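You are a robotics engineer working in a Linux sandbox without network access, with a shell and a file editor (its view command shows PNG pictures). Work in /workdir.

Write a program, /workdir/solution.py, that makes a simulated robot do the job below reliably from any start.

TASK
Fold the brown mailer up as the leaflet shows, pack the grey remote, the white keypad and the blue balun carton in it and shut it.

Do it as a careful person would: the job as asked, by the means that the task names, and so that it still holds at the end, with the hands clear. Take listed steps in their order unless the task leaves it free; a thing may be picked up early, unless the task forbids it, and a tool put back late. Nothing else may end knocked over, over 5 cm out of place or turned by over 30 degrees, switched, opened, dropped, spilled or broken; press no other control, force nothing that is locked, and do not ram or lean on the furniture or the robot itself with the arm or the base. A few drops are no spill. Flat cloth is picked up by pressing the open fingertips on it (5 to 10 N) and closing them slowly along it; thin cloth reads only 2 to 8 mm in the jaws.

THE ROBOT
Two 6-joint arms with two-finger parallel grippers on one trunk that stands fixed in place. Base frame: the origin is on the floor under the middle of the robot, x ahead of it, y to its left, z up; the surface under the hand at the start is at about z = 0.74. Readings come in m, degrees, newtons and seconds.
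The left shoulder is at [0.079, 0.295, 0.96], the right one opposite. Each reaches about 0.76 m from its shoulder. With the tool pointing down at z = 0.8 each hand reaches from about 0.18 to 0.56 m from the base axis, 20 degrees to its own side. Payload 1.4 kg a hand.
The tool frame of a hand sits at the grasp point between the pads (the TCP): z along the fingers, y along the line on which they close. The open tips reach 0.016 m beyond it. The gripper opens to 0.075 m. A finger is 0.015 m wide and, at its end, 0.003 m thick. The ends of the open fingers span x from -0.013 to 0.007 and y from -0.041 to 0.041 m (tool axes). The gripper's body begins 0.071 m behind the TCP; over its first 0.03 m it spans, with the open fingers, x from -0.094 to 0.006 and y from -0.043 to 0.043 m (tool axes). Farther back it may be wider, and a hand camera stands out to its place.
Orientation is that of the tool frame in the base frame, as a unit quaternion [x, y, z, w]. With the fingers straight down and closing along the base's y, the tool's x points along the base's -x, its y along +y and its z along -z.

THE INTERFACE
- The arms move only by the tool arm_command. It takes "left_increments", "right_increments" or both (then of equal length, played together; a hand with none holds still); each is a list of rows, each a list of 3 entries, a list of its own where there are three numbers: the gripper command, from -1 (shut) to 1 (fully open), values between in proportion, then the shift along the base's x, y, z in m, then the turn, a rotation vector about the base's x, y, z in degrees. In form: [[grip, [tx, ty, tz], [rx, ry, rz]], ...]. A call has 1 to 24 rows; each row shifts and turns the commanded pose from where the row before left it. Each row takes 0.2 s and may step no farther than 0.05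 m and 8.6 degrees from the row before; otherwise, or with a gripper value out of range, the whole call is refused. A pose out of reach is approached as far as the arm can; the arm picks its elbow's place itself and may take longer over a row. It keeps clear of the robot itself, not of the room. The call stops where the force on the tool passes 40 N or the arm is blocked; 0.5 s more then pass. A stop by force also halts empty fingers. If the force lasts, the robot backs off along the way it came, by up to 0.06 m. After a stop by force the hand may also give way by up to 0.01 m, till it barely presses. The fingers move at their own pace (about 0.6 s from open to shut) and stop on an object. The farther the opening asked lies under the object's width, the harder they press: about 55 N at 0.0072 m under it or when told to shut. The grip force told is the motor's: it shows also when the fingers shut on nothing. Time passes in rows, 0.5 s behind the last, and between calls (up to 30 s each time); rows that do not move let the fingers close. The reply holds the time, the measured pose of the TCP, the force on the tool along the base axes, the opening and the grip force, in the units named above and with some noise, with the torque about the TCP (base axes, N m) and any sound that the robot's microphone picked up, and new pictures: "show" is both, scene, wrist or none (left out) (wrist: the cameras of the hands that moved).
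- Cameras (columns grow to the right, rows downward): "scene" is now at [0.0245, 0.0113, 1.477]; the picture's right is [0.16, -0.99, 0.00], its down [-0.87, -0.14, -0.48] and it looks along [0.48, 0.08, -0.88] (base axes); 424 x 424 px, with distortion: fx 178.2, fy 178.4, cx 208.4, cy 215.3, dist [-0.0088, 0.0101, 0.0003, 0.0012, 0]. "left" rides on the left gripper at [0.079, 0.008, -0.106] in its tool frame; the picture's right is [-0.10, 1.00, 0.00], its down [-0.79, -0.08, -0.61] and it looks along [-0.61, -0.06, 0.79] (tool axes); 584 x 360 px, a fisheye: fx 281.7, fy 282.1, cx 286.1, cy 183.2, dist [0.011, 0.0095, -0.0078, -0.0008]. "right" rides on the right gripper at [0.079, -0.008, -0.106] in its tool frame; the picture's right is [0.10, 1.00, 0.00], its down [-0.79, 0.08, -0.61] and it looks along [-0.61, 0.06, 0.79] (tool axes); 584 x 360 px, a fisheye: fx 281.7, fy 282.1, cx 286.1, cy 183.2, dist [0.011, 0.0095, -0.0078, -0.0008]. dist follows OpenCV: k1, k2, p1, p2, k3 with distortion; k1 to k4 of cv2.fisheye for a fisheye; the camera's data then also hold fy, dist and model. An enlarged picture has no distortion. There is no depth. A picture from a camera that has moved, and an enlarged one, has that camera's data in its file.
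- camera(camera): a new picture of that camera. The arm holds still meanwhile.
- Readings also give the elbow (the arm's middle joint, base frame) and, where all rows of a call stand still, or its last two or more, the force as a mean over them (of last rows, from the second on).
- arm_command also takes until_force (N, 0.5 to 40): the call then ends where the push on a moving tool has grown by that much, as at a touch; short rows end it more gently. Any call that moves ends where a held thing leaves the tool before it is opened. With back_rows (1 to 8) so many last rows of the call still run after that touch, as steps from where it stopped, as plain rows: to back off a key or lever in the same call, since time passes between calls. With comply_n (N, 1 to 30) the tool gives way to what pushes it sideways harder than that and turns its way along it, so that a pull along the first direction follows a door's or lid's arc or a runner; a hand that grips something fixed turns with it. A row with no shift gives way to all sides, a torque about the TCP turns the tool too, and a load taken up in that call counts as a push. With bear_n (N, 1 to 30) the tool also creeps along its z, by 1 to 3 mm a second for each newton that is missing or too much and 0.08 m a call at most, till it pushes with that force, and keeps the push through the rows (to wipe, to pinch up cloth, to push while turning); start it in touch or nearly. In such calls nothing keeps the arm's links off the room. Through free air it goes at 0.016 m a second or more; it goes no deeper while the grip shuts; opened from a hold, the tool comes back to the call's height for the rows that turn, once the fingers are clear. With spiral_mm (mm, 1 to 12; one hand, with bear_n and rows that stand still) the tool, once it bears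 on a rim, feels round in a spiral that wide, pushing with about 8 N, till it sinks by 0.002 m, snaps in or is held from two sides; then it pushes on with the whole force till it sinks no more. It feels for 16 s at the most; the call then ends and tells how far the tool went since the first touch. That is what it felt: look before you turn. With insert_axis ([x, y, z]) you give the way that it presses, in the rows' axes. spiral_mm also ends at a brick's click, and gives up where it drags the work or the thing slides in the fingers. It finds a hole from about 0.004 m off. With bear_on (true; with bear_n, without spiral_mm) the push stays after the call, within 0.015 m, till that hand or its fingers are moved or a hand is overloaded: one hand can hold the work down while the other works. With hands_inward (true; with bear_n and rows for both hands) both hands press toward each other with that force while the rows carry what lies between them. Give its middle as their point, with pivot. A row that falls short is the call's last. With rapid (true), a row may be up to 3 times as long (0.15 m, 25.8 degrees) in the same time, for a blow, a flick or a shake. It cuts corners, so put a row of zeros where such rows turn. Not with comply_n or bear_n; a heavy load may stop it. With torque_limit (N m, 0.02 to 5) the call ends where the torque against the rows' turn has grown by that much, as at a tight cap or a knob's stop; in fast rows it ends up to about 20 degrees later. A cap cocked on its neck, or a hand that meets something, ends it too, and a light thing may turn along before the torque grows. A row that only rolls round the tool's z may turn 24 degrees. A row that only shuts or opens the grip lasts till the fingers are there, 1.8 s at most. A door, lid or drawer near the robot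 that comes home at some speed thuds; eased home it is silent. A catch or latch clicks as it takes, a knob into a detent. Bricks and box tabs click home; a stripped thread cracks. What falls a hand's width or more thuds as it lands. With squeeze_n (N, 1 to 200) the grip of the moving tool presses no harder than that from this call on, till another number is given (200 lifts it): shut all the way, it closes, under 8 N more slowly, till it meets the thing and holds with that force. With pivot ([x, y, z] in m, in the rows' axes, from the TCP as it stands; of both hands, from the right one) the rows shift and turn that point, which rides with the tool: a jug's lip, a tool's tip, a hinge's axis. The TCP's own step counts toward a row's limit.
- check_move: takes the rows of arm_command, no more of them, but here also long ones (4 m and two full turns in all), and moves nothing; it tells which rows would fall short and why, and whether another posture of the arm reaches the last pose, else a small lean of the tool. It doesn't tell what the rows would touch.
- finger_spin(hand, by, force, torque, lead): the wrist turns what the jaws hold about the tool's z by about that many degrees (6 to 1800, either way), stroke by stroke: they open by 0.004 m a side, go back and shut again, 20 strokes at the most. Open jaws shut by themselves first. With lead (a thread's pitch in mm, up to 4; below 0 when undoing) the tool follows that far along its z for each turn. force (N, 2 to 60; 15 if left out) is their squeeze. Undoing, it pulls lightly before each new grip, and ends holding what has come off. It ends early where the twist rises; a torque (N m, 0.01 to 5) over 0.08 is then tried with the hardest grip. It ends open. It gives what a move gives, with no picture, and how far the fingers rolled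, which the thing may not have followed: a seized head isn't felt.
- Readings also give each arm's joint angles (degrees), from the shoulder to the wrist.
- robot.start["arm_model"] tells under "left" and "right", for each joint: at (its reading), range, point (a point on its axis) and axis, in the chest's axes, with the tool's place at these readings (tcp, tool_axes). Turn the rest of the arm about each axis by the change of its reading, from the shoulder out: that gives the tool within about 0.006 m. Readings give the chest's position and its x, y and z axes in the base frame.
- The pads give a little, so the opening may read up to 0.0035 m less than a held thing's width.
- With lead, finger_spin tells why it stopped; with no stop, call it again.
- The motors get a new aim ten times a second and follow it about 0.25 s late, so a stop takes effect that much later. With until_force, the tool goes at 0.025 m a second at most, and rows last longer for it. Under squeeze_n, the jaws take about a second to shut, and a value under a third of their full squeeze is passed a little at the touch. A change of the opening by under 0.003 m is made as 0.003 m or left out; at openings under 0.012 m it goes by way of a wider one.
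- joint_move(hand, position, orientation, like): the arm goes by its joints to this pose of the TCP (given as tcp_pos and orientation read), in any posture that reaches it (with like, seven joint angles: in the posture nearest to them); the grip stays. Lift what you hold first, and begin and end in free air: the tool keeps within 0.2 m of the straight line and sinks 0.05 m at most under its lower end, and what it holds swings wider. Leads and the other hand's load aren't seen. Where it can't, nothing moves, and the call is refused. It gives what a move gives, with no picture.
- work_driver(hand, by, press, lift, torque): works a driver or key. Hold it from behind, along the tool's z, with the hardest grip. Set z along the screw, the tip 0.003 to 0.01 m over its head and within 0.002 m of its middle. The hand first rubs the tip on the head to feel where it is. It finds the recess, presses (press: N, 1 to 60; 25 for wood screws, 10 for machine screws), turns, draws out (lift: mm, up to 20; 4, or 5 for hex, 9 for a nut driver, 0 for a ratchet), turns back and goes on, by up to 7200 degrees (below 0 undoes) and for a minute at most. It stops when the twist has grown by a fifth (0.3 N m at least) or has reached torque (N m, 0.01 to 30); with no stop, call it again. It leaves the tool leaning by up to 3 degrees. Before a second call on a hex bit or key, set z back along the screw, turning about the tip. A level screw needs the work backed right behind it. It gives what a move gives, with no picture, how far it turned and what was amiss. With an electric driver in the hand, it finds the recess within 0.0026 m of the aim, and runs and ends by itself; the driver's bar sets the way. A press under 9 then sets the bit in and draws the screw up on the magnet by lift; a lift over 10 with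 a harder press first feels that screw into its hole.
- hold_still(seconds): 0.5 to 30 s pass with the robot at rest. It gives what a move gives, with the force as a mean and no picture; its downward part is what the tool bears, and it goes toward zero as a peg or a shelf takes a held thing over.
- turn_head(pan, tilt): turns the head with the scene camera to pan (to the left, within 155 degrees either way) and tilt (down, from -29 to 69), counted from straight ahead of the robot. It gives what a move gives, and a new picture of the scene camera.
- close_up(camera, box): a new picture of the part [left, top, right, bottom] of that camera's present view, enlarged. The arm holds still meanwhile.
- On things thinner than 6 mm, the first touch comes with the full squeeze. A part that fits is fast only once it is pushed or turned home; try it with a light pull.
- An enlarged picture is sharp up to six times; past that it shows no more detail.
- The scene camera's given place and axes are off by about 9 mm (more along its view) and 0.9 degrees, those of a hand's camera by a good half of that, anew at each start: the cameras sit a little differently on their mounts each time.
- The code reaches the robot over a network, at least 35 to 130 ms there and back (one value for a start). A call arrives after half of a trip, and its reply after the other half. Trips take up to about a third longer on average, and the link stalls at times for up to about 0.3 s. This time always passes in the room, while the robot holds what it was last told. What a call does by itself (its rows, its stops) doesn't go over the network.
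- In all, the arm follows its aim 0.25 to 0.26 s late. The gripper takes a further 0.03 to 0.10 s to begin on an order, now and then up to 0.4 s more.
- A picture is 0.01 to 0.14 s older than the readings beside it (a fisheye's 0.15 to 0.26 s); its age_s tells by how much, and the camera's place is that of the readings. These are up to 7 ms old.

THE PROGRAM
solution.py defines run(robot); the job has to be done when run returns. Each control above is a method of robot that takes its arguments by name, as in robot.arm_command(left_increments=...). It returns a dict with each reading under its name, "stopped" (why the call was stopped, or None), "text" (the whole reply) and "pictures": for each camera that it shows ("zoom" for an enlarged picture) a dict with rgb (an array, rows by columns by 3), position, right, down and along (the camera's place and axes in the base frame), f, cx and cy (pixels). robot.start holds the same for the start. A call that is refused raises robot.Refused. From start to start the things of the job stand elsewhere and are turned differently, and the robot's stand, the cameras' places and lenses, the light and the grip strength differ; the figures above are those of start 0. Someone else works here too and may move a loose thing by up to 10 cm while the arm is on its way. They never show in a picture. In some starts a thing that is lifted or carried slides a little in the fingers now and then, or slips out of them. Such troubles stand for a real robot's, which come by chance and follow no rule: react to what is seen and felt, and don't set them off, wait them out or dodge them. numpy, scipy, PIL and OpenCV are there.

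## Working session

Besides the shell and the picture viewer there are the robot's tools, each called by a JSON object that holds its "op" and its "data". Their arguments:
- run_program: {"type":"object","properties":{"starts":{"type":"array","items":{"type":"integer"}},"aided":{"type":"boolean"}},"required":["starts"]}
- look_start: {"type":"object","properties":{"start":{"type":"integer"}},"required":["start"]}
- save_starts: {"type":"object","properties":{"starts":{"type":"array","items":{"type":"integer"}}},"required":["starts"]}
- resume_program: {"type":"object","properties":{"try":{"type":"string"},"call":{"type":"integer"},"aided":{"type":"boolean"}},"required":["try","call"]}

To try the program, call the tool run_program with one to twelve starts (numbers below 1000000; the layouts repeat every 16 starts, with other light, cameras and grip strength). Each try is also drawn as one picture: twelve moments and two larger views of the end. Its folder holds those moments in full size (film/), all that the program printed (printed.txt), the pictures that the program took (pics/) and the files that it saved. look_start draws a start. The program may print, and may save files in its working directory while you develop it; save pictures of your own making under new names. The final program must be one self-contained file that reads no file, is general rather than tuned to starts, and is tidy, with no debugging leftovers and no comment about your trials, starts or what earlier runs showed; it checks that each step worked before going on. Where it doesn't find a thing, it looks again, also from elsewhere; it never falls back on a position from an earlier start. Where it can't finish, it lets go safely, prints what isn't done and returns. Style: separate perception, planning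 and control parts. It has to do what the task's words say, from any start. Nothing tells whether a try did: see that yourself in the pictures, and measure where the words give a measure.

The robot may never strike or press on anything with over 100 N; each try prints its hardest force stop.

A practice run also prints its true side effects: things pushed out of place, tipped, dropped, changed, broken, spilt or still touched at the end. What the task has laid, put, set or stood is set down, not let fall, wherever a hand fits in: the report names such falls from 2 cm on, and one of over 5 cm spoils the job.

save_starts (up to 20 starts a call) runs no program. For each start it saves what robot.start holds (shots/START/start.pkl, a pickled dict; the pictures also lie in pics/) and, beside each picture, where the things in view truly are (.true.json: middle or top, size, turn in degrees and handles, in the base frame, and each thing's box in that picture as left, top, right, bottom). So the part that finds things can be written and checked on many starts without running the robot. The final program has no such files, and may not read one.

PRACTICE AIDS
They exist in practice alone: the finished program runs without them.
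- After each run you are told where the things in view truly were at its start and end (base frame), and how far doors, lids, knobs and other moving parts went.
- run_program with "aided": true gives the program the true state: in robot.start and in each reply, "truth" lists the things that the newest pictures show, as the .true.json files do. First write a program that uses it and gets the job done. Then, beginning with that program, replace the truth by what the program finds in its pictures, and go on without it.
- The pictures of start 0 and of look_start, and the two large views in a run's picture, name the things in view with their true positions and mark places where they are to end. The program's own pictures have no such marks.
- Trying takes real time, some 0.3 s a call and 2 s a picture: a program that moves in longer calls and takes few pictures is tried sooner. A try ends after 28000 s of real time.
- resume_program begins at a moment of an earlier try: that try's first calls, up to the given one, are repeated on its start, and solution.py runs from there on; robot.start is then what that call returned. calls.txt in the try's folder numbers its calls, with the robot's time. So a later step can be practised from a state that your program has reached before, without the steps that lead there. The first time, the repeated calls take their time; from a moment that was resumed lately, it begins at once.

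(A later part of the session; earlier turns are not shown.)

View /workdir/pics/m.png

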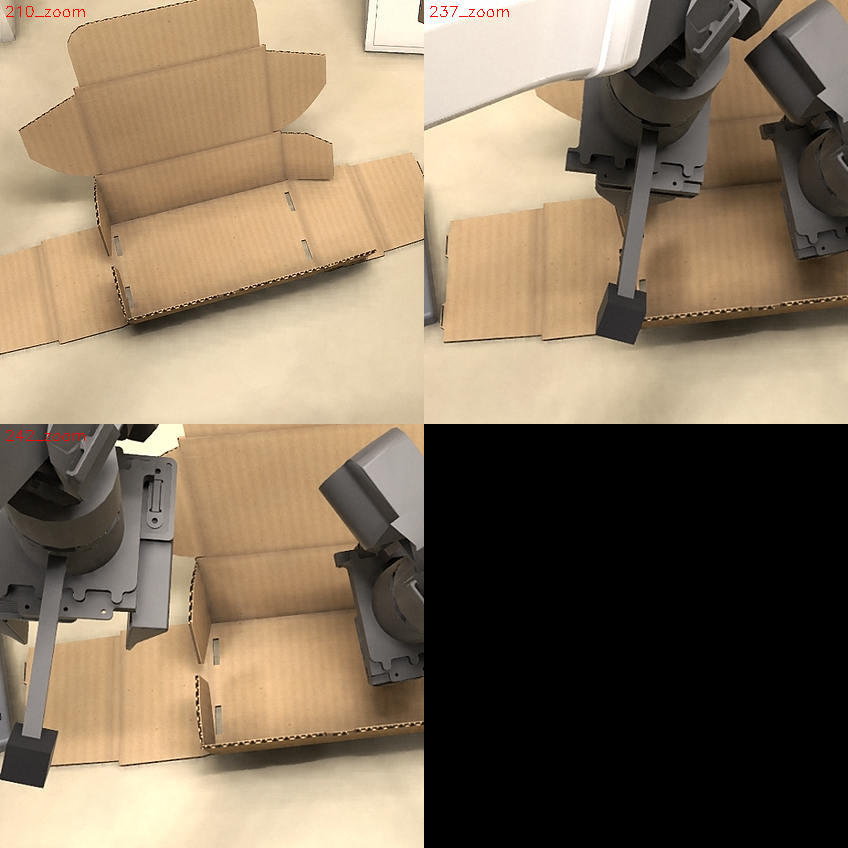

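```bash
cd /workdir; ls; ls dev src; wc -l src/*.py dev/*.py; cat src/a_geom.py
```

```text
__pycache__
dev
pics
runs
shots
solution.py
src
start0
dev:
e1.py
e2.py
e3.py
e4.py
e5.py
e6.py
e7.py
exp.py
kin.py
l.sh
lib0.py
mk.sh
model0.py
mont.py
off.py
rec.py
t1.py
t2.py
t3.py
t4.py
t5.py
t6.py
t7.py
util.py
x1.py
x2.py
x3.py
x4.py
x5.py
x6.py
xh.py

src:
a_geom.py
d_control.py
  160 src/a_geom.py
  113 src/d_control.py
   26 dev/e1.py
   24 dev/e2.py
   17 dev/e3.py
   21 dev/e4.py
   17 dev/e5.py
   20 dev/e6.py
   18 dev/e7.py
   14 dev/exp.py
   29 dev/kin.py
   69 dev/lib0.py
   39 dev/model0.py
   20 dev/mont.py
   95 dev/off.py
   45 dev/rec.py
   14 dev/t1.py
   20 dev/t2.py
   20 dev/t3.py
   27 dev/t4.py
   17 dev/t5.py
   17 dev/t6.py
   24 dev/t7.py
   26 dev/util.py
   39 dev/x1.py
   21 dev/x2.py
   11 dev/x3.py
   19 dev/x4.py
    2 dev/x5.py
   10 dev/x6.py
  224 dev/xh.py
 1218 total
import cv2
import numpy as np
from scipy.spatial.transform import Rotation

# ---------------------------------------------------------------------------
# Geometry. Lengths are millimetres and angles degrees throughout.
# ---------------------------------------------------------------------------

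SIDES = (1, -1)
HAND_NAME = {1: 'right', -1: 'left'}
UP = np.array([0.0, 0.0, 1.0])
TABLE_Z = 740.0


def sin(a):
    return np.sin(np.radians(a))


def cos(a):
    return np.cos(np.radians(a))


def atan2(y, x):
    return np.degrees(np.arctan2(y, x))


def wrap(a, period=360.0):
    return (a + period / 2) % period - period / 2


def vec(*xs):
    return np.array(xs, float)


def norm(v):
    return float(np.linalg.norm(v))


def unit(v):
    return np.asarray(v, float) / norm(v)


def turn(rotation_vector):
    return cv2.Rodrigues(np.radians(np.asarray(rotation_vector, float)))[0]


def turn_z(a):
    return turn((0, 0, a))


def turn_vector(matrix):
    return Rotation.from_matrix(matrix).as_rotvec(degrees=True)


class Pose:
    """A rigid placement: rotation R and position p."""

    def __init__(self, R=None, p=(0, 0, 0)):
        self.R = np.eye(3) if R is None else R
        self.p = np.array(p, float)

    def __matmul__(self, other):
        return Pose(self.R @ other.R, self.R @ other.p + self.p)

    def __call__(self, points):
        return np.asarray(points, float) @ self.R.T + self.p

    def inverse(self):
        return Pose(self.R.T, -self.R.T @ self.p)

    def shifted(self, offset):
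        return Pose(self.R, self.p + offset)

    @property
    def yaw(self):
        return atan2(self.R[1, 0], self.R[0, 0])


def flat_pose(x, y, yaw, z=TABLE_Z):
    return Pose(turn_z(yaw), (x, y, z))


def pointing(azimuth, tilt, roll=0.0):
    """Tool axes with the fingers leaning by tilt toward azimuth; at roll 0 the camera trails."""
    z = vec(cos(azimuth) * sin(tilt), sin(azimuth) * sin(tilt), -cos(tilt))
    x = vec(-cos(azimuth) * cos(tilt), -sin(azimuth) * cos(tilt), -sin(tilt))
    return np.column_stack([x, np.cross(z, x), z]) @ turn_z(roll)


# ---------------------------------------------------------------------------
# The arms
# ---------------------------------------------------------------------------

JOINT_RANGE = np.array([[-148, 173], [-88, 118], [2, 175], [-88, 88], [2, 178], [-118, 118]], float)
UPPER_ARM, FOREARM, FOREARM_KINK, WRIST_LINK = 264.0, 252.3, 13.76, 73.7
WRIST_IN_TOOL = vec(-44.0, 0.0, -166.4)
TIP = 16.0
OPEN = 75.0


def shoulder(side):
    return vec(60.0, -300.0 * side, 960.0)


def joints_for(side, tool):
    """Joint angles that reach a tool pose, or None beyond the arm's length."""
    reach = tool(WRIST_IN_TOOL) - shoulder(side)
    heading = atan2(reach[1], reach[0])
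    out, across = vec(cos(heading), sin(heading), 0), vec(-sin(heading), cos(heading), 0)
    x, z = tool.R[:, 0], tool.R[:, 2]
    pitch = atan2(z @ out, z[2]) % 360
    link = out * sin(pitch) + UP * cos(pitch)
    reach = reach - WRIST_LINK * link
    r, h = reach @ out - 20.0, reach[2]
    c = (r * r + h * h - UPPER_ARM ** 2 - FOREARM ** 2) / (2 * UPPER_ARM * FOREARM)
    if abs(c) > 1:
        return None
    bend = np.degrees(np.arccos(c))
    q2 = atan2(r, h) - atan2(FOREARM * sin(bend), UPPER_ARM + FOREARM * cos(bend))
    q3 = bend + FOREARM_KINK
    x0 = np.cross(across, link)
    return vec(side * heading, q2, q3, pitch - q2 - q3, 90 - side * np.degrees(np.arcsin(z @ across)),
               side * atan2(np.cross(x0, x) @ z, x0 @ x))


def arm_shape(side, q):
    """Tool pose and the chain (shoulder, elbow, forearm end, wrist) for joint angles q."""
    heading, pitch = side * q[0], q[1] + q[2] + q[3]
    out, across = vec(cos(heading), sin(heading), 0), vec(-sin(heading), cos(heading), 0)
    chain = [shoulder(side) + 20.0 * out]
    for length, a in ((UPPER_ARM, q[1]), (FOREARM, q[1] + q[2] - FOREARM_KINK), (WRIST_LINK, pitch)):
        chain.append(chain[-1] + length * (out * sin(a) + UP * cos(a)))
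    link = out * sin(pitch) + UP * cos(pitch)
    swing = side * (90 - q[4])
    z, x = link * cos(swing) + across * sin(swing), np.cross(across, link)
    R = np.column_stack([x, np.cross(z, x), z]) @ turn_z(side * q[5])
    return Pose(R, chain[-1] - R @ WRIST_IN_TOOL), np.array(chain)


def joint_margin(side, tool):
    """Degrees left to the nearest joint limit; a nearly straight elbow counts as a limit."""
    q = joints_for(side, tool)
    if q is None:
        return -180.0
    return min(np.minimum(q - JOINT_RANGE[:, 0], JOINT_RANGE[:, 1] - q).min(), q[2] - FOREARM_KINK - 12)


JOINT_STIFFNESS = vec(350, 400, 550, 35, 17, 11)


def leaning(side, tool, force, point=(0, 0, TIP)):
    """The pose to command so that a point of the tool, blocked where it is, presses with this force (N)."""
    q = joints_for(side, tool)
    if q is None:
        return tool
    before = arm_shape(side, q)[0]
    slopes = np.array([arm_shape(side, q + 0.1 * step)[0](point) - before(point) for step in np.eye(6)])
    torques = slopes @ np.asarray(force, float) / (1000 * np.radians(0.1))
    after = arm_shape(side, q + np.degrees(torques / JOINT_STIFFNESS))[0]
    return Pose(after.R @ before.R.T @ tool.R, tool.p + after.p - before.p)
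```

```bash
cd /workdir; cat src/d_control.py; cat dev/rec.py; cat dev/mk.sh dev/l.sh
```

```text
# ---------------------------------------------------------------------------
# Control
# ---------------------------------------------------------------------------

ROW_TIME, ROWS_PER_CALL, ROW_TURN = 0.2, 24, 8.0
FAST, SLOW, CREEP = 200.0, 60.0, 25.0


class Setback(Exception):
    """A step did not go as planned."""


class Arms:
    """Drives both arms. Free moves start from the measured pose, so the sag of the soft joints does not add up."""

    def __init__(self, robot):
        self.robot = robot
        self.reading = robot.start
        self.aim = {s: self.tool(s) for s in SIDES}
        self.opening = {s: self.gap(s) for s in SIDES}

    def tool(self, side):
        name = HAND_NAME[side]
        return Pose(Rotation.from_quat(self.reading[name + '_orientation']).as_matrix(),
                    1000 * np.array(self.reading[name + '_tcp_pos']))

    def gap(self, side):
        return 1000 * self.reading[HAND_NAME[side] + '_finger_gap']

    def force(self, side):
        return np.array(self.reading[HAND_NAME[side] + '_ft_force'])

    def wait(self, seconds):
        self.reading = self.robot.hold_still(seconds=seconds)

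    def _between(self, side, a, b, speed):
        """Poses from a to b, one a row. Wide turns follow the joints, so that they stay within range."""
        swing = turn_vector(b.R @ a.R.T)
        qa, qb = joints_for(side, a), joints_for(side, b)
        by_joints = norm(swing) > 30 and qa is not None and qb is not None
        n = max(1, int(np.ceil(max(norm(b.p - a.p) / (speed * ROW_TIME), norm(swing) / ROW_TURN) - 1e-6)))
        while True:
            steps = np.arange(1, n + 1) / n
            turns = [arm_shape(side, qa + t * (qb - qa))[0].R if by_joints else turn(t * swing) @ a.R for t in steps]
            turns[-1] = b.R
            if all(norm(turn_vector(v @ u.T)) <= ROW_TURN + 0.3 for u, v in zip([a.R] + turns, turns)):
                return [Pose(R, a.p + t * (b.p - a.p)) for R, t in zip(turns, steps)]
            n += 1

    def _rows(self, side, path, speed):
        """Rows for a path of poses; a plain number in it sets the opening from there on."""
        poses, openings, at, opening = [], [], self.aim[side], self.opening[side]
        for item in path:
            if isinstance(item, Pose):
                leg = self._between(side, at, item, speed)
                poses, openings, at = poses + leg, openings + [opening] * len(leg), item
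            else:
                opening = float(item)
        if not poses or openings[-1] != opening:
            poses, openings = poses + [at], openings + [opening]
        rows, at = [], self.aim[side]
        for pose, opening in zip(poses, openings):
            rows.append([2 * opening / OPEN - 1, ((pose.p - at.p) / 1000).tolist(), turn_vector(pose.R @ at.R.T).tolist()])
            at = pose
        self.aim[side], self.opening[side] = at, opening
        return rows

    def follow_both(self, paths, speed=SLOW, **options):
        """Goes on from the last aim, which keeps a preload. True where the paths ran to their end."""
        rows = {s: self._rows(s, path, speed) for s, path in paths.items()}
        length = max(len(r) for r in rows.values())
        for r in rows.values():
            r += [[r[-1][0], [0, 0, 0], [0, 0, 0]]] * (length - len(r))
        for first in range(0, length, ROWS_PER_CALL):
            part = {HAND_NAME[s] + '_increments': r[first:first + ROWS_PER_CALL] for s, r in rows.items()}
            self.reading = self.robot.arm_command(show='none', **part, **options)
            if self.reading['stopped'] or any('out of reach' in key for key in self.reading):
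                for side in rows:
                    self.aim[side] = self.tool(side)
                return False
        return True

    def follow(self, side, *path, **options):
        return self.follow_both({side: path}, **options)

    def shift(self, side, offset, **options):
        return self.follow(side, self.aim[side].shifted(offset), **options)

    def move_both(self, paths, speed=FAST, **options):
        for side in paths:
            self.aim[side] = self.tool(side)
        return self.follow_both(paths, speed, **options)

    def move(self, side, *path, **options):
        return self.move_both({side: path}, **options)

    def settle(self, side, tolerance=1.5, tries=3):
        """Corrects a free hand until it reads what it aims at."""
        goal = self.aim[side]
        for _ in range(tries):
            if norm(goal.p - self.tool(side).p) > tolerance:
                self.move(side, goal)
        self.aim[side] = goal

    def touch(self, side, depth, force=6):
        """Lowers the hand until it meets something."""
        return not self.shift(side, -UP * depth, speed=CREEP, until_force=force)

    def bear(self, side, force):
        """Presses along the fingers and keeps pressing while the other hand works."""
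        self.follow(side, *[self.aim[side]] * 6, bear_n=force, bear_on=True)


import pickle as _pickle
np.set_printoptions(precision=1, suppress=True, linewidth=200)
_LOG = open('log.txt', 'w')
def dbg(*a):
    _LOG.write(' '.join(('%.1f' % x) if isinstance(x, float) else str(x) for x in a) + '\n'); _LOG.flush()
_NAMES = {'front wall': 'front', 'back wall': 'back', 'lid': 'lid', 'tuck flap': 'tuck'}
for _s, _k in (('right', 'R'), ('left', 'L')):
    _NAMES.update({_s + ' front ear': 'fear' + _k, _s + ' back ear': 'bear' + _k, _s + ' outer wall': 'outer' + _k, _s + ' wall top': 'top' + _k, _s + ' inner wall': 'inner' + _k, _s + ' lid wing': 'wing' + _k})
class Rec:
    """dev wrapper: keeps truth, logs stops and saves a record of calls"""
    def __init__(s, robot):
        s._r = robot; s.Refused = robot.Refused; s.truth = {}; s.ang = {}; s.calls = []; s.n = 0; s.t = 0; s.fresh = set()
        s.start = dict(robot.start); s._take('start', {}, robot.start)
        s.start.update(s.hold_still(seconds=0.5))
    def _take(s, name, kw, r):
        s.t = r.get('time_s', s.t)
        if r.get('truth'): s.fresh = set()
        for t in r.get('truth', []) or []:
            n = t['name'].replace('brown mailer ', ''); s.truth[n] = t
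            if 'now' in t: s.ang[_NAMES.get(n, n)] = t['now']; s.fresh.add(_NAMES.get(n, n))
        if r.get('stopped') and 'until_force' not in kw: dbg('  STOP', s.n, r['stopped'][:90])
        for k, v in r.items():
            if k not in ('text', 'stopped') and (isinstance(v, str) or 'sound' in k) and 'times' not in k and 'stopped in' not in k and 'so far' not in k and k not in ('taken', 'stops so far'): dbg('  NOTE', s.n, k, ':', str(v)[:150])
        s.calls.append(dict(n=s.n, name=name, kw=kw, ang=dict(s.ang), fresh=set(s.fresh), box=s.truth.get('brown mailer'),
                            r={k: v for k, v in r.items() if k not in ('pictures', 'text', 'truth', 'arm_model')}, pics=list(r.get('pictures', {}) or {}),
                            items={k: v for k, v in s.truth.items() if k in ('grey remote', 'white keypad', 'blue balun carton')}))
    def __getattr__(s, name):
        f = getattr(s._r, name)
        def call(**kw):
            r = f(**kw); s.n += 1; s._take(name, kw, r); return r
        return call
    def save(s): _pickle.dump(s.calls, open('rec.pkl', 'wb'))
    def box(s):
        t = s.truth['brown mailer']; B = flat_pose(1000 * t['centre'][0], 1000 * t['centre'][1], t['yaw'])
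        return B @ Pose(None, (0, -56.5 * (1 - cos(t['tilt'])), 0))
    def show(s, tag=''):
        t = s.truth.get('brown mailer')
        if t: dbg(tag, '#%d t%.0f' % (s.n, s.t), ' '.join('%s%s=%.0f' % (k, '' if k in s.fresh else '?', v) for k, v in s.ang.items() if abs(v) > 0.9), '| box', int(t['centre'][0] * 1000), int(t['centre'][1] * 1000), t['yaw'], ('tilt %s' % t['tilt']) if t['tilt'] else '')
    def zoom(s, X, half_mm):
        if 'scene' not in s.__dict__: s.scene = s.camera(camera='scene')['pictures']['scene']
        p = s.scene; d = np.array(X) / 1000 - p['position']; z = d @ p['along']
        u, v, h = p['cx'] + p['f'] * (d @ p['right']) / z, p['cy'] + p['f'] * (d @ p['down']) / z, p['f'] * half_mm / 1000 / z
        return s.close_up(camera='scene', box=[int(u - h), int(v - h), int(u + h), int(v + h)])
#!/bin/bash
cd /workdir; cat src/*.py dev/rec.py "$@" > solution.py; python3 -m py_compile solution.py
#!/bin/bash
cd /workdir; for d in $(ls -d runs/* | tail -${1:-1}); do echo $d; cut -c1-${2:-210} $d/log.txt; done
```

```bash
cd /workdir; cat dev/xh.py; cat dev/x5.py
```

```text
def at(B,X,R,tip=(0,0,TIP)): return B@Pose(R,np.array(X,float)-R@np.array(tip,float))
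def rep(s,tag,tip=(0,0,TIP)):
    T=A.tool(s); B=r.box(); dbg(tag,'tip',B.inverse()(T(tip)),'err',B.R.T@(T.p-A.aim[s].p),'rot',B.R.T@turn_vector(T.R@A.aim[s].R.T),'F',B.R.T@A.force(s),'oF',B.R.T@A.force(-s))
def run(robot):
    global r,A
    r=Rec(robot); A=Arms(r)
    try: body()
    finally: r.save()
DOWN=pointing(0,0,0)
def park(*sides): A.move_both({s:[Pose(DOWN,(300,-330*s,930))] for s in sides or SIDES})
def hold(s,X,R=None,gap=40,F=22,over=110):
    B=r.box(); R=pointing(90,0,0) if R is None else R
    A.move(s,gap,at(B,(X[0],X[1],over),R),at(B,(X[0],X[1],25),R)); A.settle(s,3,tries=1)
    A.touch(s,45); A.bear(s,F); rep(s,'hold')
def release(s,up=100): A.shift(s,UP*up,speed=FAST)
def drag(goal,F=4):
    for k in range(8):
        B=r.box(); c=B((0,20,0)); d=goal((0,20,0))-c; a=wrap(goal.yaw-B.yaw)
        if norm(d)<8 and abs(a)<2: break
        f=min(1,50/max(abs(a),1)); a*=f/0.75; d=d*f/0.75
        P=lambda s,t,z: Pose(DOWN,c+d*t+turn_z(a*(t-0.5))@vec(0,-s*85,0)+UP*z)
        A.move_both({s:[0,P(s,0,70),P(s,0,36)] for s in SIDES})
        for s in SIDES: A.touch(s,40)
        z={s:A.aim[s].p[2]-TABLE_Z for s in SIDES}
        A.follow_both({s:[A.aim[s]]*2+[P(s,t,z[s]) for t in (0.33,0.67,1)] for s in SIDES},speed=80,bear_n=F)
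        dbg(A.force(1),A.force(-1))
        A.follow_both({s:[A.aim[s].shifted(UP*50)] for s in SIDES},speed=FAST); r.show('drag %s %.0f'%(d,a))


def lift_edge(s,X,az,roll,r0,tilt=8,F=8,gap=75,angles=(10,),over=60,verbose=False):
    B=r.box(); R=pointing(az,tilt,roll); d=vec(cos(az),sin(az),0); tip=(0,np.sign(R[:,1]@d)*-gap/2,TIP); X=vec(*X,0)
    L=lambda: B.inverse()(A.tool(s)(tip))
    A.move(s,gap,at(B,X-11*d+UP*over,R,tip)); A.move(s,at(B,X-11*d+UP*14,R,tip))
    A.touch(s,32,force=9); t0=L(); T=Pose(B.R@R,A.tool(s)(tip)-B.R@R@tip)
    A.follow(s,leaning(s,T,-4*UP,tip),leaning(s,T.shifted(B.R@d*18),B.R@(3*d-4*UP),tip),speed=25); t1=L()
    T=Pose(B.R@R,A.tool(s)(tip)-B.R@R@tip); T.p[2]=min(T.p[2],(B(t0)-B.R@R@tip)[2])
    A.follow(s,leaning(s,T,B.R@(F*d-4*UP),tip),speed=30); t2=L(); f=B.R.T@A.force(s); out=[]
    for a in angles:
        radial=d*cos(a)-UP*sin(a); X=r0*(d-radial)
        A.follow(s,leaning(s,T.shifted(B.R@X),B.R@(F*radial+1.5*UP),tip),speed=30); sink=(L()-t2-X)@radial
        out.append('%d:%.0f(%.1f)'%(a,max(r.ang.values()),sink))
        if sink>6: break
    dbg('edge tilt',tilt,'F',F,t0,t1,t2,'F',f,*out)
    return sink<=6
def lift_ear(s,e,to=50):
    B=r.box()
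    for tilt,F in ((6,9),(9,10),(3,10),(7,11)):
        ok=lift_edge(s,(s*146.5,e*85),90+90*s,90*s,52,tilt,F,angles=(8,16,24,32,40),over=70)
        if ok: A.wait(4)
        A.shift(s,B.R@vec(s*50,0,20),speed=FAST); r.show('let go')
        if ok: return
    raise Setback('ear')
def sled(s,e,y,az,tilt=66,x1=78,to=50,gap=75):
    B=r.box(); R=pointing(az,tilt,90*s); tip=(0,-np.sign(R[2,1])*gap/2,TIP)
    A.move(s,gap,at(B,(s*175,e*y,45),R,tip)); A.move(s,at(B,(s*160,e*y,16),R,tip)); rep(s,'ready',tip)
    A.touch(s,35,9); rep(s,'touch',tip); z0=B.inverse()(A.tool(s)(tip))[2]
    for x in (130,105,95,85,x1):
        A.follow(s,leaning(s,at(B,(s*x,e*y,z0),R,tip),B.R@vec(-2*s,0,-1),tip),speed=30); rep(s,x,tip); r.show()
    r.zoom(B((120*s,80*e,0)),120); r0=y-56.5
    for th in (15,30,to):
        A.follow(s,leaning(s,at(B,(s*x1,e*(56.5+r0*cos(th)),z0+r0*sin(th)-2),R,tip),B.R@(4*vec(0,-e*sin(th),cos(th))),tip),speed=30); rep(s,th,tip); r.show()
    r.zoom(B((120*s,80*e,0)),120); A.wait(8)
    A.shift(s,B.R@vec(s*90,0,10),speed=100); r.show('out')
def lean(R,ax,ay): return turn((0,ay,0))@turn((ax,0,0))@R
def fold_front(to,start=15,x=72):
    B=r.box(); s=1
    def P(th,r0=47,F=0,dz=0):
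        gap=np.interp(th,(60,148),(55,35)); R=lean(pointing(90,0,-90),np.interp(th,(60,148),(15,0)),20); tip=(0,gap/2,TIP)
        T=at(B,(x,-56.5-r0*cos(th)-2*sin(th),1.5+r0*sin(th)-2*cos(th)+dz),R,tip)
        return gap,leaning(s,T,B.R@vec(0,sin(th),cos(th))*F,tip)
    A.move(s,*P(10,75,0,90)); A.move(s,*P(10,75))
    for th in [a for a in (15,30,50,70,90,110,130) if start<=a<to]+[to]:
        A.follow(s,*P(th,F=5*(th>15)),speed=50); rep(s,th,(0,A.opening[s]/2,TIP)); r.show()
    for k in range(3): A.wait(5); r.show()
    r.zoom(B((0,-30,30)),160)
    A.follow(s,P(to-25)[1],P(to-50)[1],P(to-75)[1],P(to-85,80)[1],P(to-85,80,0,50)[1],speed=100); r.show('out'); A.wait(10); r.show()
def peel(s,X,d,R,r0,F,angles,gap=75,over=60,speed=60):
    B=r.box(); d=vec(*d,0); tip=(0,np.sign(R[:,1]@d)*-gap/2,TIP); X=vec(*X,0)
    L=lambda: B.inverse()(A.tool(s)(tip))
    A.move(s,gap,at(B,X-11*d+UP*over,R,tip)); A.move(s,at(B,X-11*d+UP*14,R,tip))
    A.touch(s,32,force=9); t0=L(); T=Pose(B.R@R,A.tool(s)(tip)-B.R@R@tip)
    A.follow(s,leaning(s,T,-4*UP,tip),leaning(s,T.shifted(B.R@d*18),B.R@(3*d-4*UP),tip),speed=25); t1=L()
    T=Pose(B.R@R,A.tool(s)(tip)-B.R@R@tip); T.p[2]=min(T.p[2],(B(t0)-B.R@R@tip)[2])
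    path=[leaning(s,T,B.R@(F*d-4*UP),tip)]*2
    for a in angles:
        radial=d*cos(a)-UP*sin(a); X=r0*(d-radial)
        path.append(leaning(s,T.shifted(B.R@X),B.R@(F*radial+1.0*UP),tip))
    A.follow(s,*path,speed=speed); sink=(L()-t1-X)@radial
    dbg('peel F',F,t0,t1,L(),'sink',sink); r.show()
    return sink<=10
def front_pose(B,th,r0=47,F=0,dz=0,x=72):
    s=1; gap=np.interp(th,(60,148),(55,35)); R=lean(pointing(90,0,-90),np.interp(th,(25,45,60,148),(50,35,20,0)),20); tip=(0,gap/2,TIP)
    T=at(B,(x,-56.5-r0*cos(th)-2*sin(th),1.5+r0*sin(th)-2*cos(th)+dz),R,tip)
    return gap,leaning(s,T,B.R@vec(0,sin(th),cos(th))*F,tip)
def fold_front2(to=148):
    B=r.box(); s=1; P=lambda *a: front_pose(B,*a)
    g,T=P(22,45)
    A.move(s,g,T.shifted(B.R@vec(0,-45,40)),T.shifted(B.R@vec(0,-45,0))); A.move(s,T,speed=SLOW); rep(s,'under',(0,g/2,TIP)); r.show()
    A.follow(s,*P(28,45,3)); r.show()
    release(-1,60); hold(-1,(-45,18),lean(pointing(70,0,0),0,-15),gap=0,F=28,over=60); r.show(); r.zoom(B((0,-30,30)),200)
    B=r.box()
    for th in (35,50,70,90,110,130,to):
        A.follow(s,*P(th,47,5),speed=50); rep(s,th,(0,A.opening[s]/2,TIP)); r.show()
    for k in range(2): A.wait(5); r.show()
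    r.zoom(B((0,-30,30)),160)
    A.follow(s,P(to-25)[1],P(to-50)[1],P(to-75)[1],P(to-85,80)[1],P(to-85,80,0,50)[1],speed=100); r.show('out'); A.wait(10); r.show()
def blend(R0,R1,t): return turn(np.clip(t,0,1)*turn_vector(R1@R0.T))@R0
def front_pose(B,th,r0=47,F=0,dz=0,x=72):
    s=1; gap=np.interp(th,(60,148),(55,35)); tip=(0,gap/2,TIP)
    R=blend(pointing(105,50,-90),lean(pointing(90,0,-90),np.interp(th,(70,148),(20,0)),20),(th-10)/60)
    T=at(B,(x,-56.5-r0*cos(th)-2*sin(th),1.5+r0*sin(th)-2*cos(th)+dz),R,tip)
    return gap,leaning(s,T,B.R@vec(0,sin(th),cos(th))*F,tip)
def fold_front2(to=148):
    B=r.box(); s=1; P=lambda *a: front_pose(B,*a)
    g,T=P(0,32,0,14,62); back=B.R@vec(cos(105),sin(105),0)*-38
    A.move(s,g,T.shifted(back+UP*50),T.shifted(back)); A.move(s,T,speed=SLOW); A.touch(s,30,9); rep(s,'under',(0,g/2,TIP)); r.show()
    release(-1,60); hold(-1,(-45,18),lean(pointing(70,0,0),0,-15),gap=0,F=28,over=60); r.show()
    B=r.box()
    for th,r0 in ((10,33),(25,38),(45,44),(70,47),(90,47),(110,47),(130,47),(to,47)):
        A.follow(s,*P(th,r0,5),speed=50); rep(s,th,(0,A.opening[s]/2,TIP)); r.show()
    for k in range(2): A.wait(5); r.show()
    r.zoom(B((0,-30,30)),160)
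    A.follow(s,P(to-25)[1],P(to-50)[1],P(to-75)[1],P(to-78,85)[1],P(to-78,85,0,50)[1],speed=100); r.show('out'); A.wait(10); r.show()
def drag(goal,F=4):
    for k in range(8):
        B=r.box(); c=B((0,20,0)); d=goal((0,20,0))-c; a=wrap(goal.yaw-B.yaw)
        if norm(d)<9 and abs(a)<3: break
        f=min(1,50/max(abs(a),1)); a*=f; d=d*f
        P=lambda s,t,z: Pose(DOWN,c+d*t+turn_z(a*(t-0.5))@vec(0,-s*85,0)+UP*z)
        A.move_both({s:[0,P(s,0,70),P(s,0,36)] for s in SIDES})
        for s in SIDES: A.touch(s,40)
        A.follow_both({s:[A.aim[s]]*2 for s in SIDES},bear_n=F)
        z={s:A.aim[s].p[2]-TABLE_Z for s in SIDES}; off={s:A.tool(s).p-P(s,0,z[s]).p for s in SIDES}
        A.follow_both({s:[P(s,t,z[s]) for t in (0.33,0.67,1)] for s in SIDES},speed=80,bear_n=F)
        for j in range(2):
            e={s:(P(s,1,0).p+off[s]-A.tool(s).p)*vec(1,1,0) for s in SIDES}; dbg('  lag',e[1],e[-1])
            A.follow_both({s:[A.aim[s].shifted(e[s])] for s in SIDES},speed=80,bear_n=F)
        A.follow_both({s:[A.aim[s].shifted(UP*5+(A.tool(s).p-A.aim[s].p)*vec(0.7,0.7,0)),A.tool(s).shifted(UP*50)] for s in SIDES},speed=FAST); r.show('drag %s %.0f'%(d,a))
def back_pose(B,th,F=0,r0=132,x=-112,more=0):
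    az,tilt,d=[np.interp(th,(16,40,70,100,145),v) for v in ((15,5,-20,-25,-20),(52,52,52,50,45),(30,22,6,5,5))]; d+=more
    T=at(B,(x,56.5+r0*cos(th)+d*sin(th),r0*sin(th)-d*cos(th)),pointing(az,tilt,-90))
    return leaning(-1,T,B.R@vec(0,-sin(th),cos(th))*F)
def fold_back():
    s=-1; release(-1,80); park(-1)
    hold(1,(30,-8),lean(pointing(180,0,0),10,8),gap=0,F=24,over=110); B=r.box(); P=lambda *a,**k: back_pose(B,*a,**k)
    A.move(s,0,P(16,x=-165).shifted(UP*80),P(16,x=-165)); A.move(s,P(16),speed=SLOW); r.show('under'); rep(s,'')
    for th in (30,45,60,75,90,100):
        A.follow(s,P(th,2.5),speed=80); rep(s,th); r.show()
    A.wait(6); r.zoom(B((0,30,60)),200)
    A.follow(s,P(80),P(60),P(48),speed=100); r.show('back off')
    release(1,110); hold(1,(185,0),lean(pointing(90,0,0),18,20),gap=0,F=24,over=110); B=r.box()
    for th in (60,75,90,105,120,135,147):
        A.follow(s,P(th,2.5),speed=80); rep(s,th); r.show()
    A.wait(10); r.show(); r.zoom(B((0,0,60)),200)
    A.follow(s,P(125),P(105),P(85),P(75),P(75,x=-190),speed=100); r.show('out'); A.wait(5); r.show()
def hold(s,X,R=None,gap=0,F=22,over=110):
    B=r.box(); R=pointing(90,0,0) if R is None else R
    A.move(s,gap,at(B,(X[0],X[1],over),R),at(B,(X[0],X[1],25),R)); A.settle(s,3,tries=1)
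    A.touch(s,45,9); T=A.tool(s); T=Pose(B.R@R,T((0,0,TIP))-B.R@R@(0,0,TIP))
    A.follow(s,leaning(s,T,-UP*F*0.5),leaning(s,T,-UP*F),speed=30); rep(s,'lean')
    A.follow(s,*[A.aim[s]]*2,bear_n=(F-3)*-R[2,2],bear_on=True); rep(s,'hold'); r.show()
def jaws(z,y):
    z=unit(z); y=unit(y-z*(y@z)); return np.column_stack([np.cross(y,z),y,z])
def lid_pose(B,th,F=0,r0=122,x=-68,gap=60,low=0):
    n=vec(0,-sin(th),cos(th)); z=pointing(np.interp(th,(16,60,100),(12,-5,-12)),60,0)[:,2]; R=jaws(z,-n)
    d=max(2,-(z@n)/z[0]*(87+x))+low; tip=(0,gap/2,TIP)
    return leaning(-1,at(B,vec(x,56.5+r0*cos(th),r0*sin(th))-n*d,R,tip),B.R@n*F,tip)
def back_pose(B,th,F=0,r0=118,x=-72,more=0):
    az,tilt,d=[np.interp(th,(55,75,100,145),v) for v in ((-22,-28,-25,-20),(58,55,50,45),(8,5,5,5))]; d+=more
    T=at(B,(x,56.5+r0*cos(th)+d*sin(th),r0*sin(th)-d*cos(th)),pointing(az,tilt,-90))
    return leaning(-1,T,B.R@vec(0,-sin(th),cos(th))*F)
def fold_back():
    s=-1; release(-1,80); park(-1)
    hold(1,(30,-8),lean(pointing(180,0,0),10,8),gap=0,F=24,over=110); B=r.box(); P=lambda *a,**k: lid_pose(B,*a,**k)
    A.move(s,60,P(16,x=-165,low=18).shifted(UP*80),P(16,x=-165,low=18)); A.move(s,P(16,x=-110,low=18),P(16,1),speed=SLOW); r.show('under')
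    for th in (30,45,60,75,90,100):
        A.follow(s,P(th,2.5),speed=80); rep(s,th); r.show()
    A.wait(6); r.zoom(B((0,30,60)),200)
    A.follow(s,P(80),P(60),P(50),P(50,x=-180),speed=100); r.show('back off')
    release(1,110); hold(1,(185,0),lean(pointing(90,0,0),18,20),gap=0,F=24,over=110); B=r.box(); P=lambda *a,**k: back_pose(B,*a,**k)
    A.move(s,0,P(50,x=-180,more=10),P(50,more=10))
    for th in (60,75,90,105,120,135,145):
        A.follow(s,P(th,2.5),speed=80); rep(s,th); r.show()
    A.wait(10); r.show(); r.zoom(B((0,0,60)),200)
    A.follow(s,P(125),P(105),P(85),P(75),P(75,x=-190),speed=100); r.show('out'); A.wait(5); r.show()
def mir(s,R): return np.diag([s,1,1])@R@np.diag([1,s,1])
def sat(B,s,X,R,tip=(0,0,TIP),F=None):
    tip=vec(*tip)*(1,s,1); T=at(B,vec(*X)*(s,1,1),mir(s,R),tip)
    return T if F is None else leaning(s,T,B.R@(vec(*F)*(s,1,1)),tip)
def carry_box(goal):
    B=r.box(); R=pointing(180,0,0); P=lambda B,z: at(B,(30,-62,z),R)
    A.move(1,40,P(B,130),P(B,90)); A.move(1,P(B,36),speed=SLOW); A.follow(1,0,squeeze_n=20); r.show('pinched')
    A.follow(1,P(goal,36),speed=80); A.settle(1); r.show('carried')
    A.follow(1,40,squeeze_n=200); A.shift(1,UP*100,speed=FAST); r.show('let go')
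def hold_base(s): hold(s,(50*s,-14),mir(-s,lean(pointing(90,0,0),20,-10)),F=24,over=110)
def ear_pose(B,s,e,ph,W=84,rho=36,F=0,d=6):
    up=vec(0,e*cos(W),sin(W)); inn=vec(0,-e*sin(W),cos(W)); ex=vec(1,0,0); n=inn*cos(ph)-ex*sin(ph)
    X=vec(94.8,e*56.5,1.5)+25*up+rho*(ex*cos(ph)+inn*sin(ph))-d*n
    R=pointing(np.interp(ph,(0,60,100,148),(190,160,132,120)),np.interp(ph,(0,148),(50,40)),90) if e>0 else lean(pointing(15,0,0),np.interp(ph,(0,90,148),(20,5,-8)),20)
    return sat(B,s,X,R,F=F*n)
def fold_ear(s,e,to=148):
    B=r.box(); P=lambda *a,**k: ear_pose(B,s,e,*a,**k)
    if e>0: A.move(s,0,P(-15,rho=85).shifted(UP*70),P(-15,rho=85),P(-10,d=12))
    else: A.move(s,0,P(-10,d=12).shifted(UP*70),P(-10,d=12))
    for ph in (30,60,90,120,to):
        A.follow(s,P(ph-15,F=2.5),P(ph,F=2.5),speed=80); r.show(ph)
    rep(s,'end'); A.wait(10); r.show()
    A.follow(s,P(120),P(95),P(75),P(60),P(60,rho=80),P(60,rho=80).shifted(UP*60),speed=100); r.show('out')
def side_R(lean_in,toward=18): return lean(pointing(90,0,0),toward,lean_in)
def raise_side(s):
    B=r.box()
    for tilt,F in ((7,9),(4,10),(8,12)):
        ok=peel(s,(s*237,0),(-s,0),mir(s,pointing(180,tilt,90)),68,F,angles=(4,10,20,35,50,65),over=60,speed=50)
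        if ok: A.wait(4); r.show()
        A.follow(s,A.aim[s].shifted(UP*20),A.aim[s].shifted(UP*20+B.R@vec(s*60,0,0)),speed=FAST); r.show('let go')
        if ok: break
    B=r.box()
    def P(th,r0,gap,lean_in,toward,F=0): return gap,sat(B,s,(168+r0*cos(th)+2*sin(th),-15,3+r0*sin(th)),side_R(lean_in,toward),(0,-gap/2,TIP),F=vec(-sin(th),0,cos(th))*F)
    A.move(s,*P(5,85,50,45,0)); A.move(s,*P(5,50,50,45,0),speed=SLOW); r.show('under')
    A.follow(s,*P(30,45,50,35,5,1),*P(60,42,40,20,12,1),*P(85,40,20,5,18,1)); r.show('up'); A.follow(s,*P(88,40,0,2,18),squeeze_n=30); r.show('pinched %.1f'%A.gap(s))
    def Q(th): return sat(B,s,(98.3+70*cos(th)-8*th/90,-15-8*th/90,3+70*sin(th)+40),side_R(-th/6,18),F=vec(-sin(th),0,cos(th))*2.5+UP*1)
    for th in (20,45,70,92): A.follow(s,Q(th-10),Q(th)); rep(s,th); r.show()
    A.wait(10); r.show(); r.zoom(B((s*90,0,60)),150)
    A.follow(s,Q(75),Q(60)); A.follow(s,60,squeeze_n=200); A.shift(s,UP*50+B.R@vec(s*30,-20,0),speed=100); A.wait(2); r.show('out')
def body():
    hold_base(1); raise_side(-1); r.zoom(r.box()((-90,0,60)),150)
```

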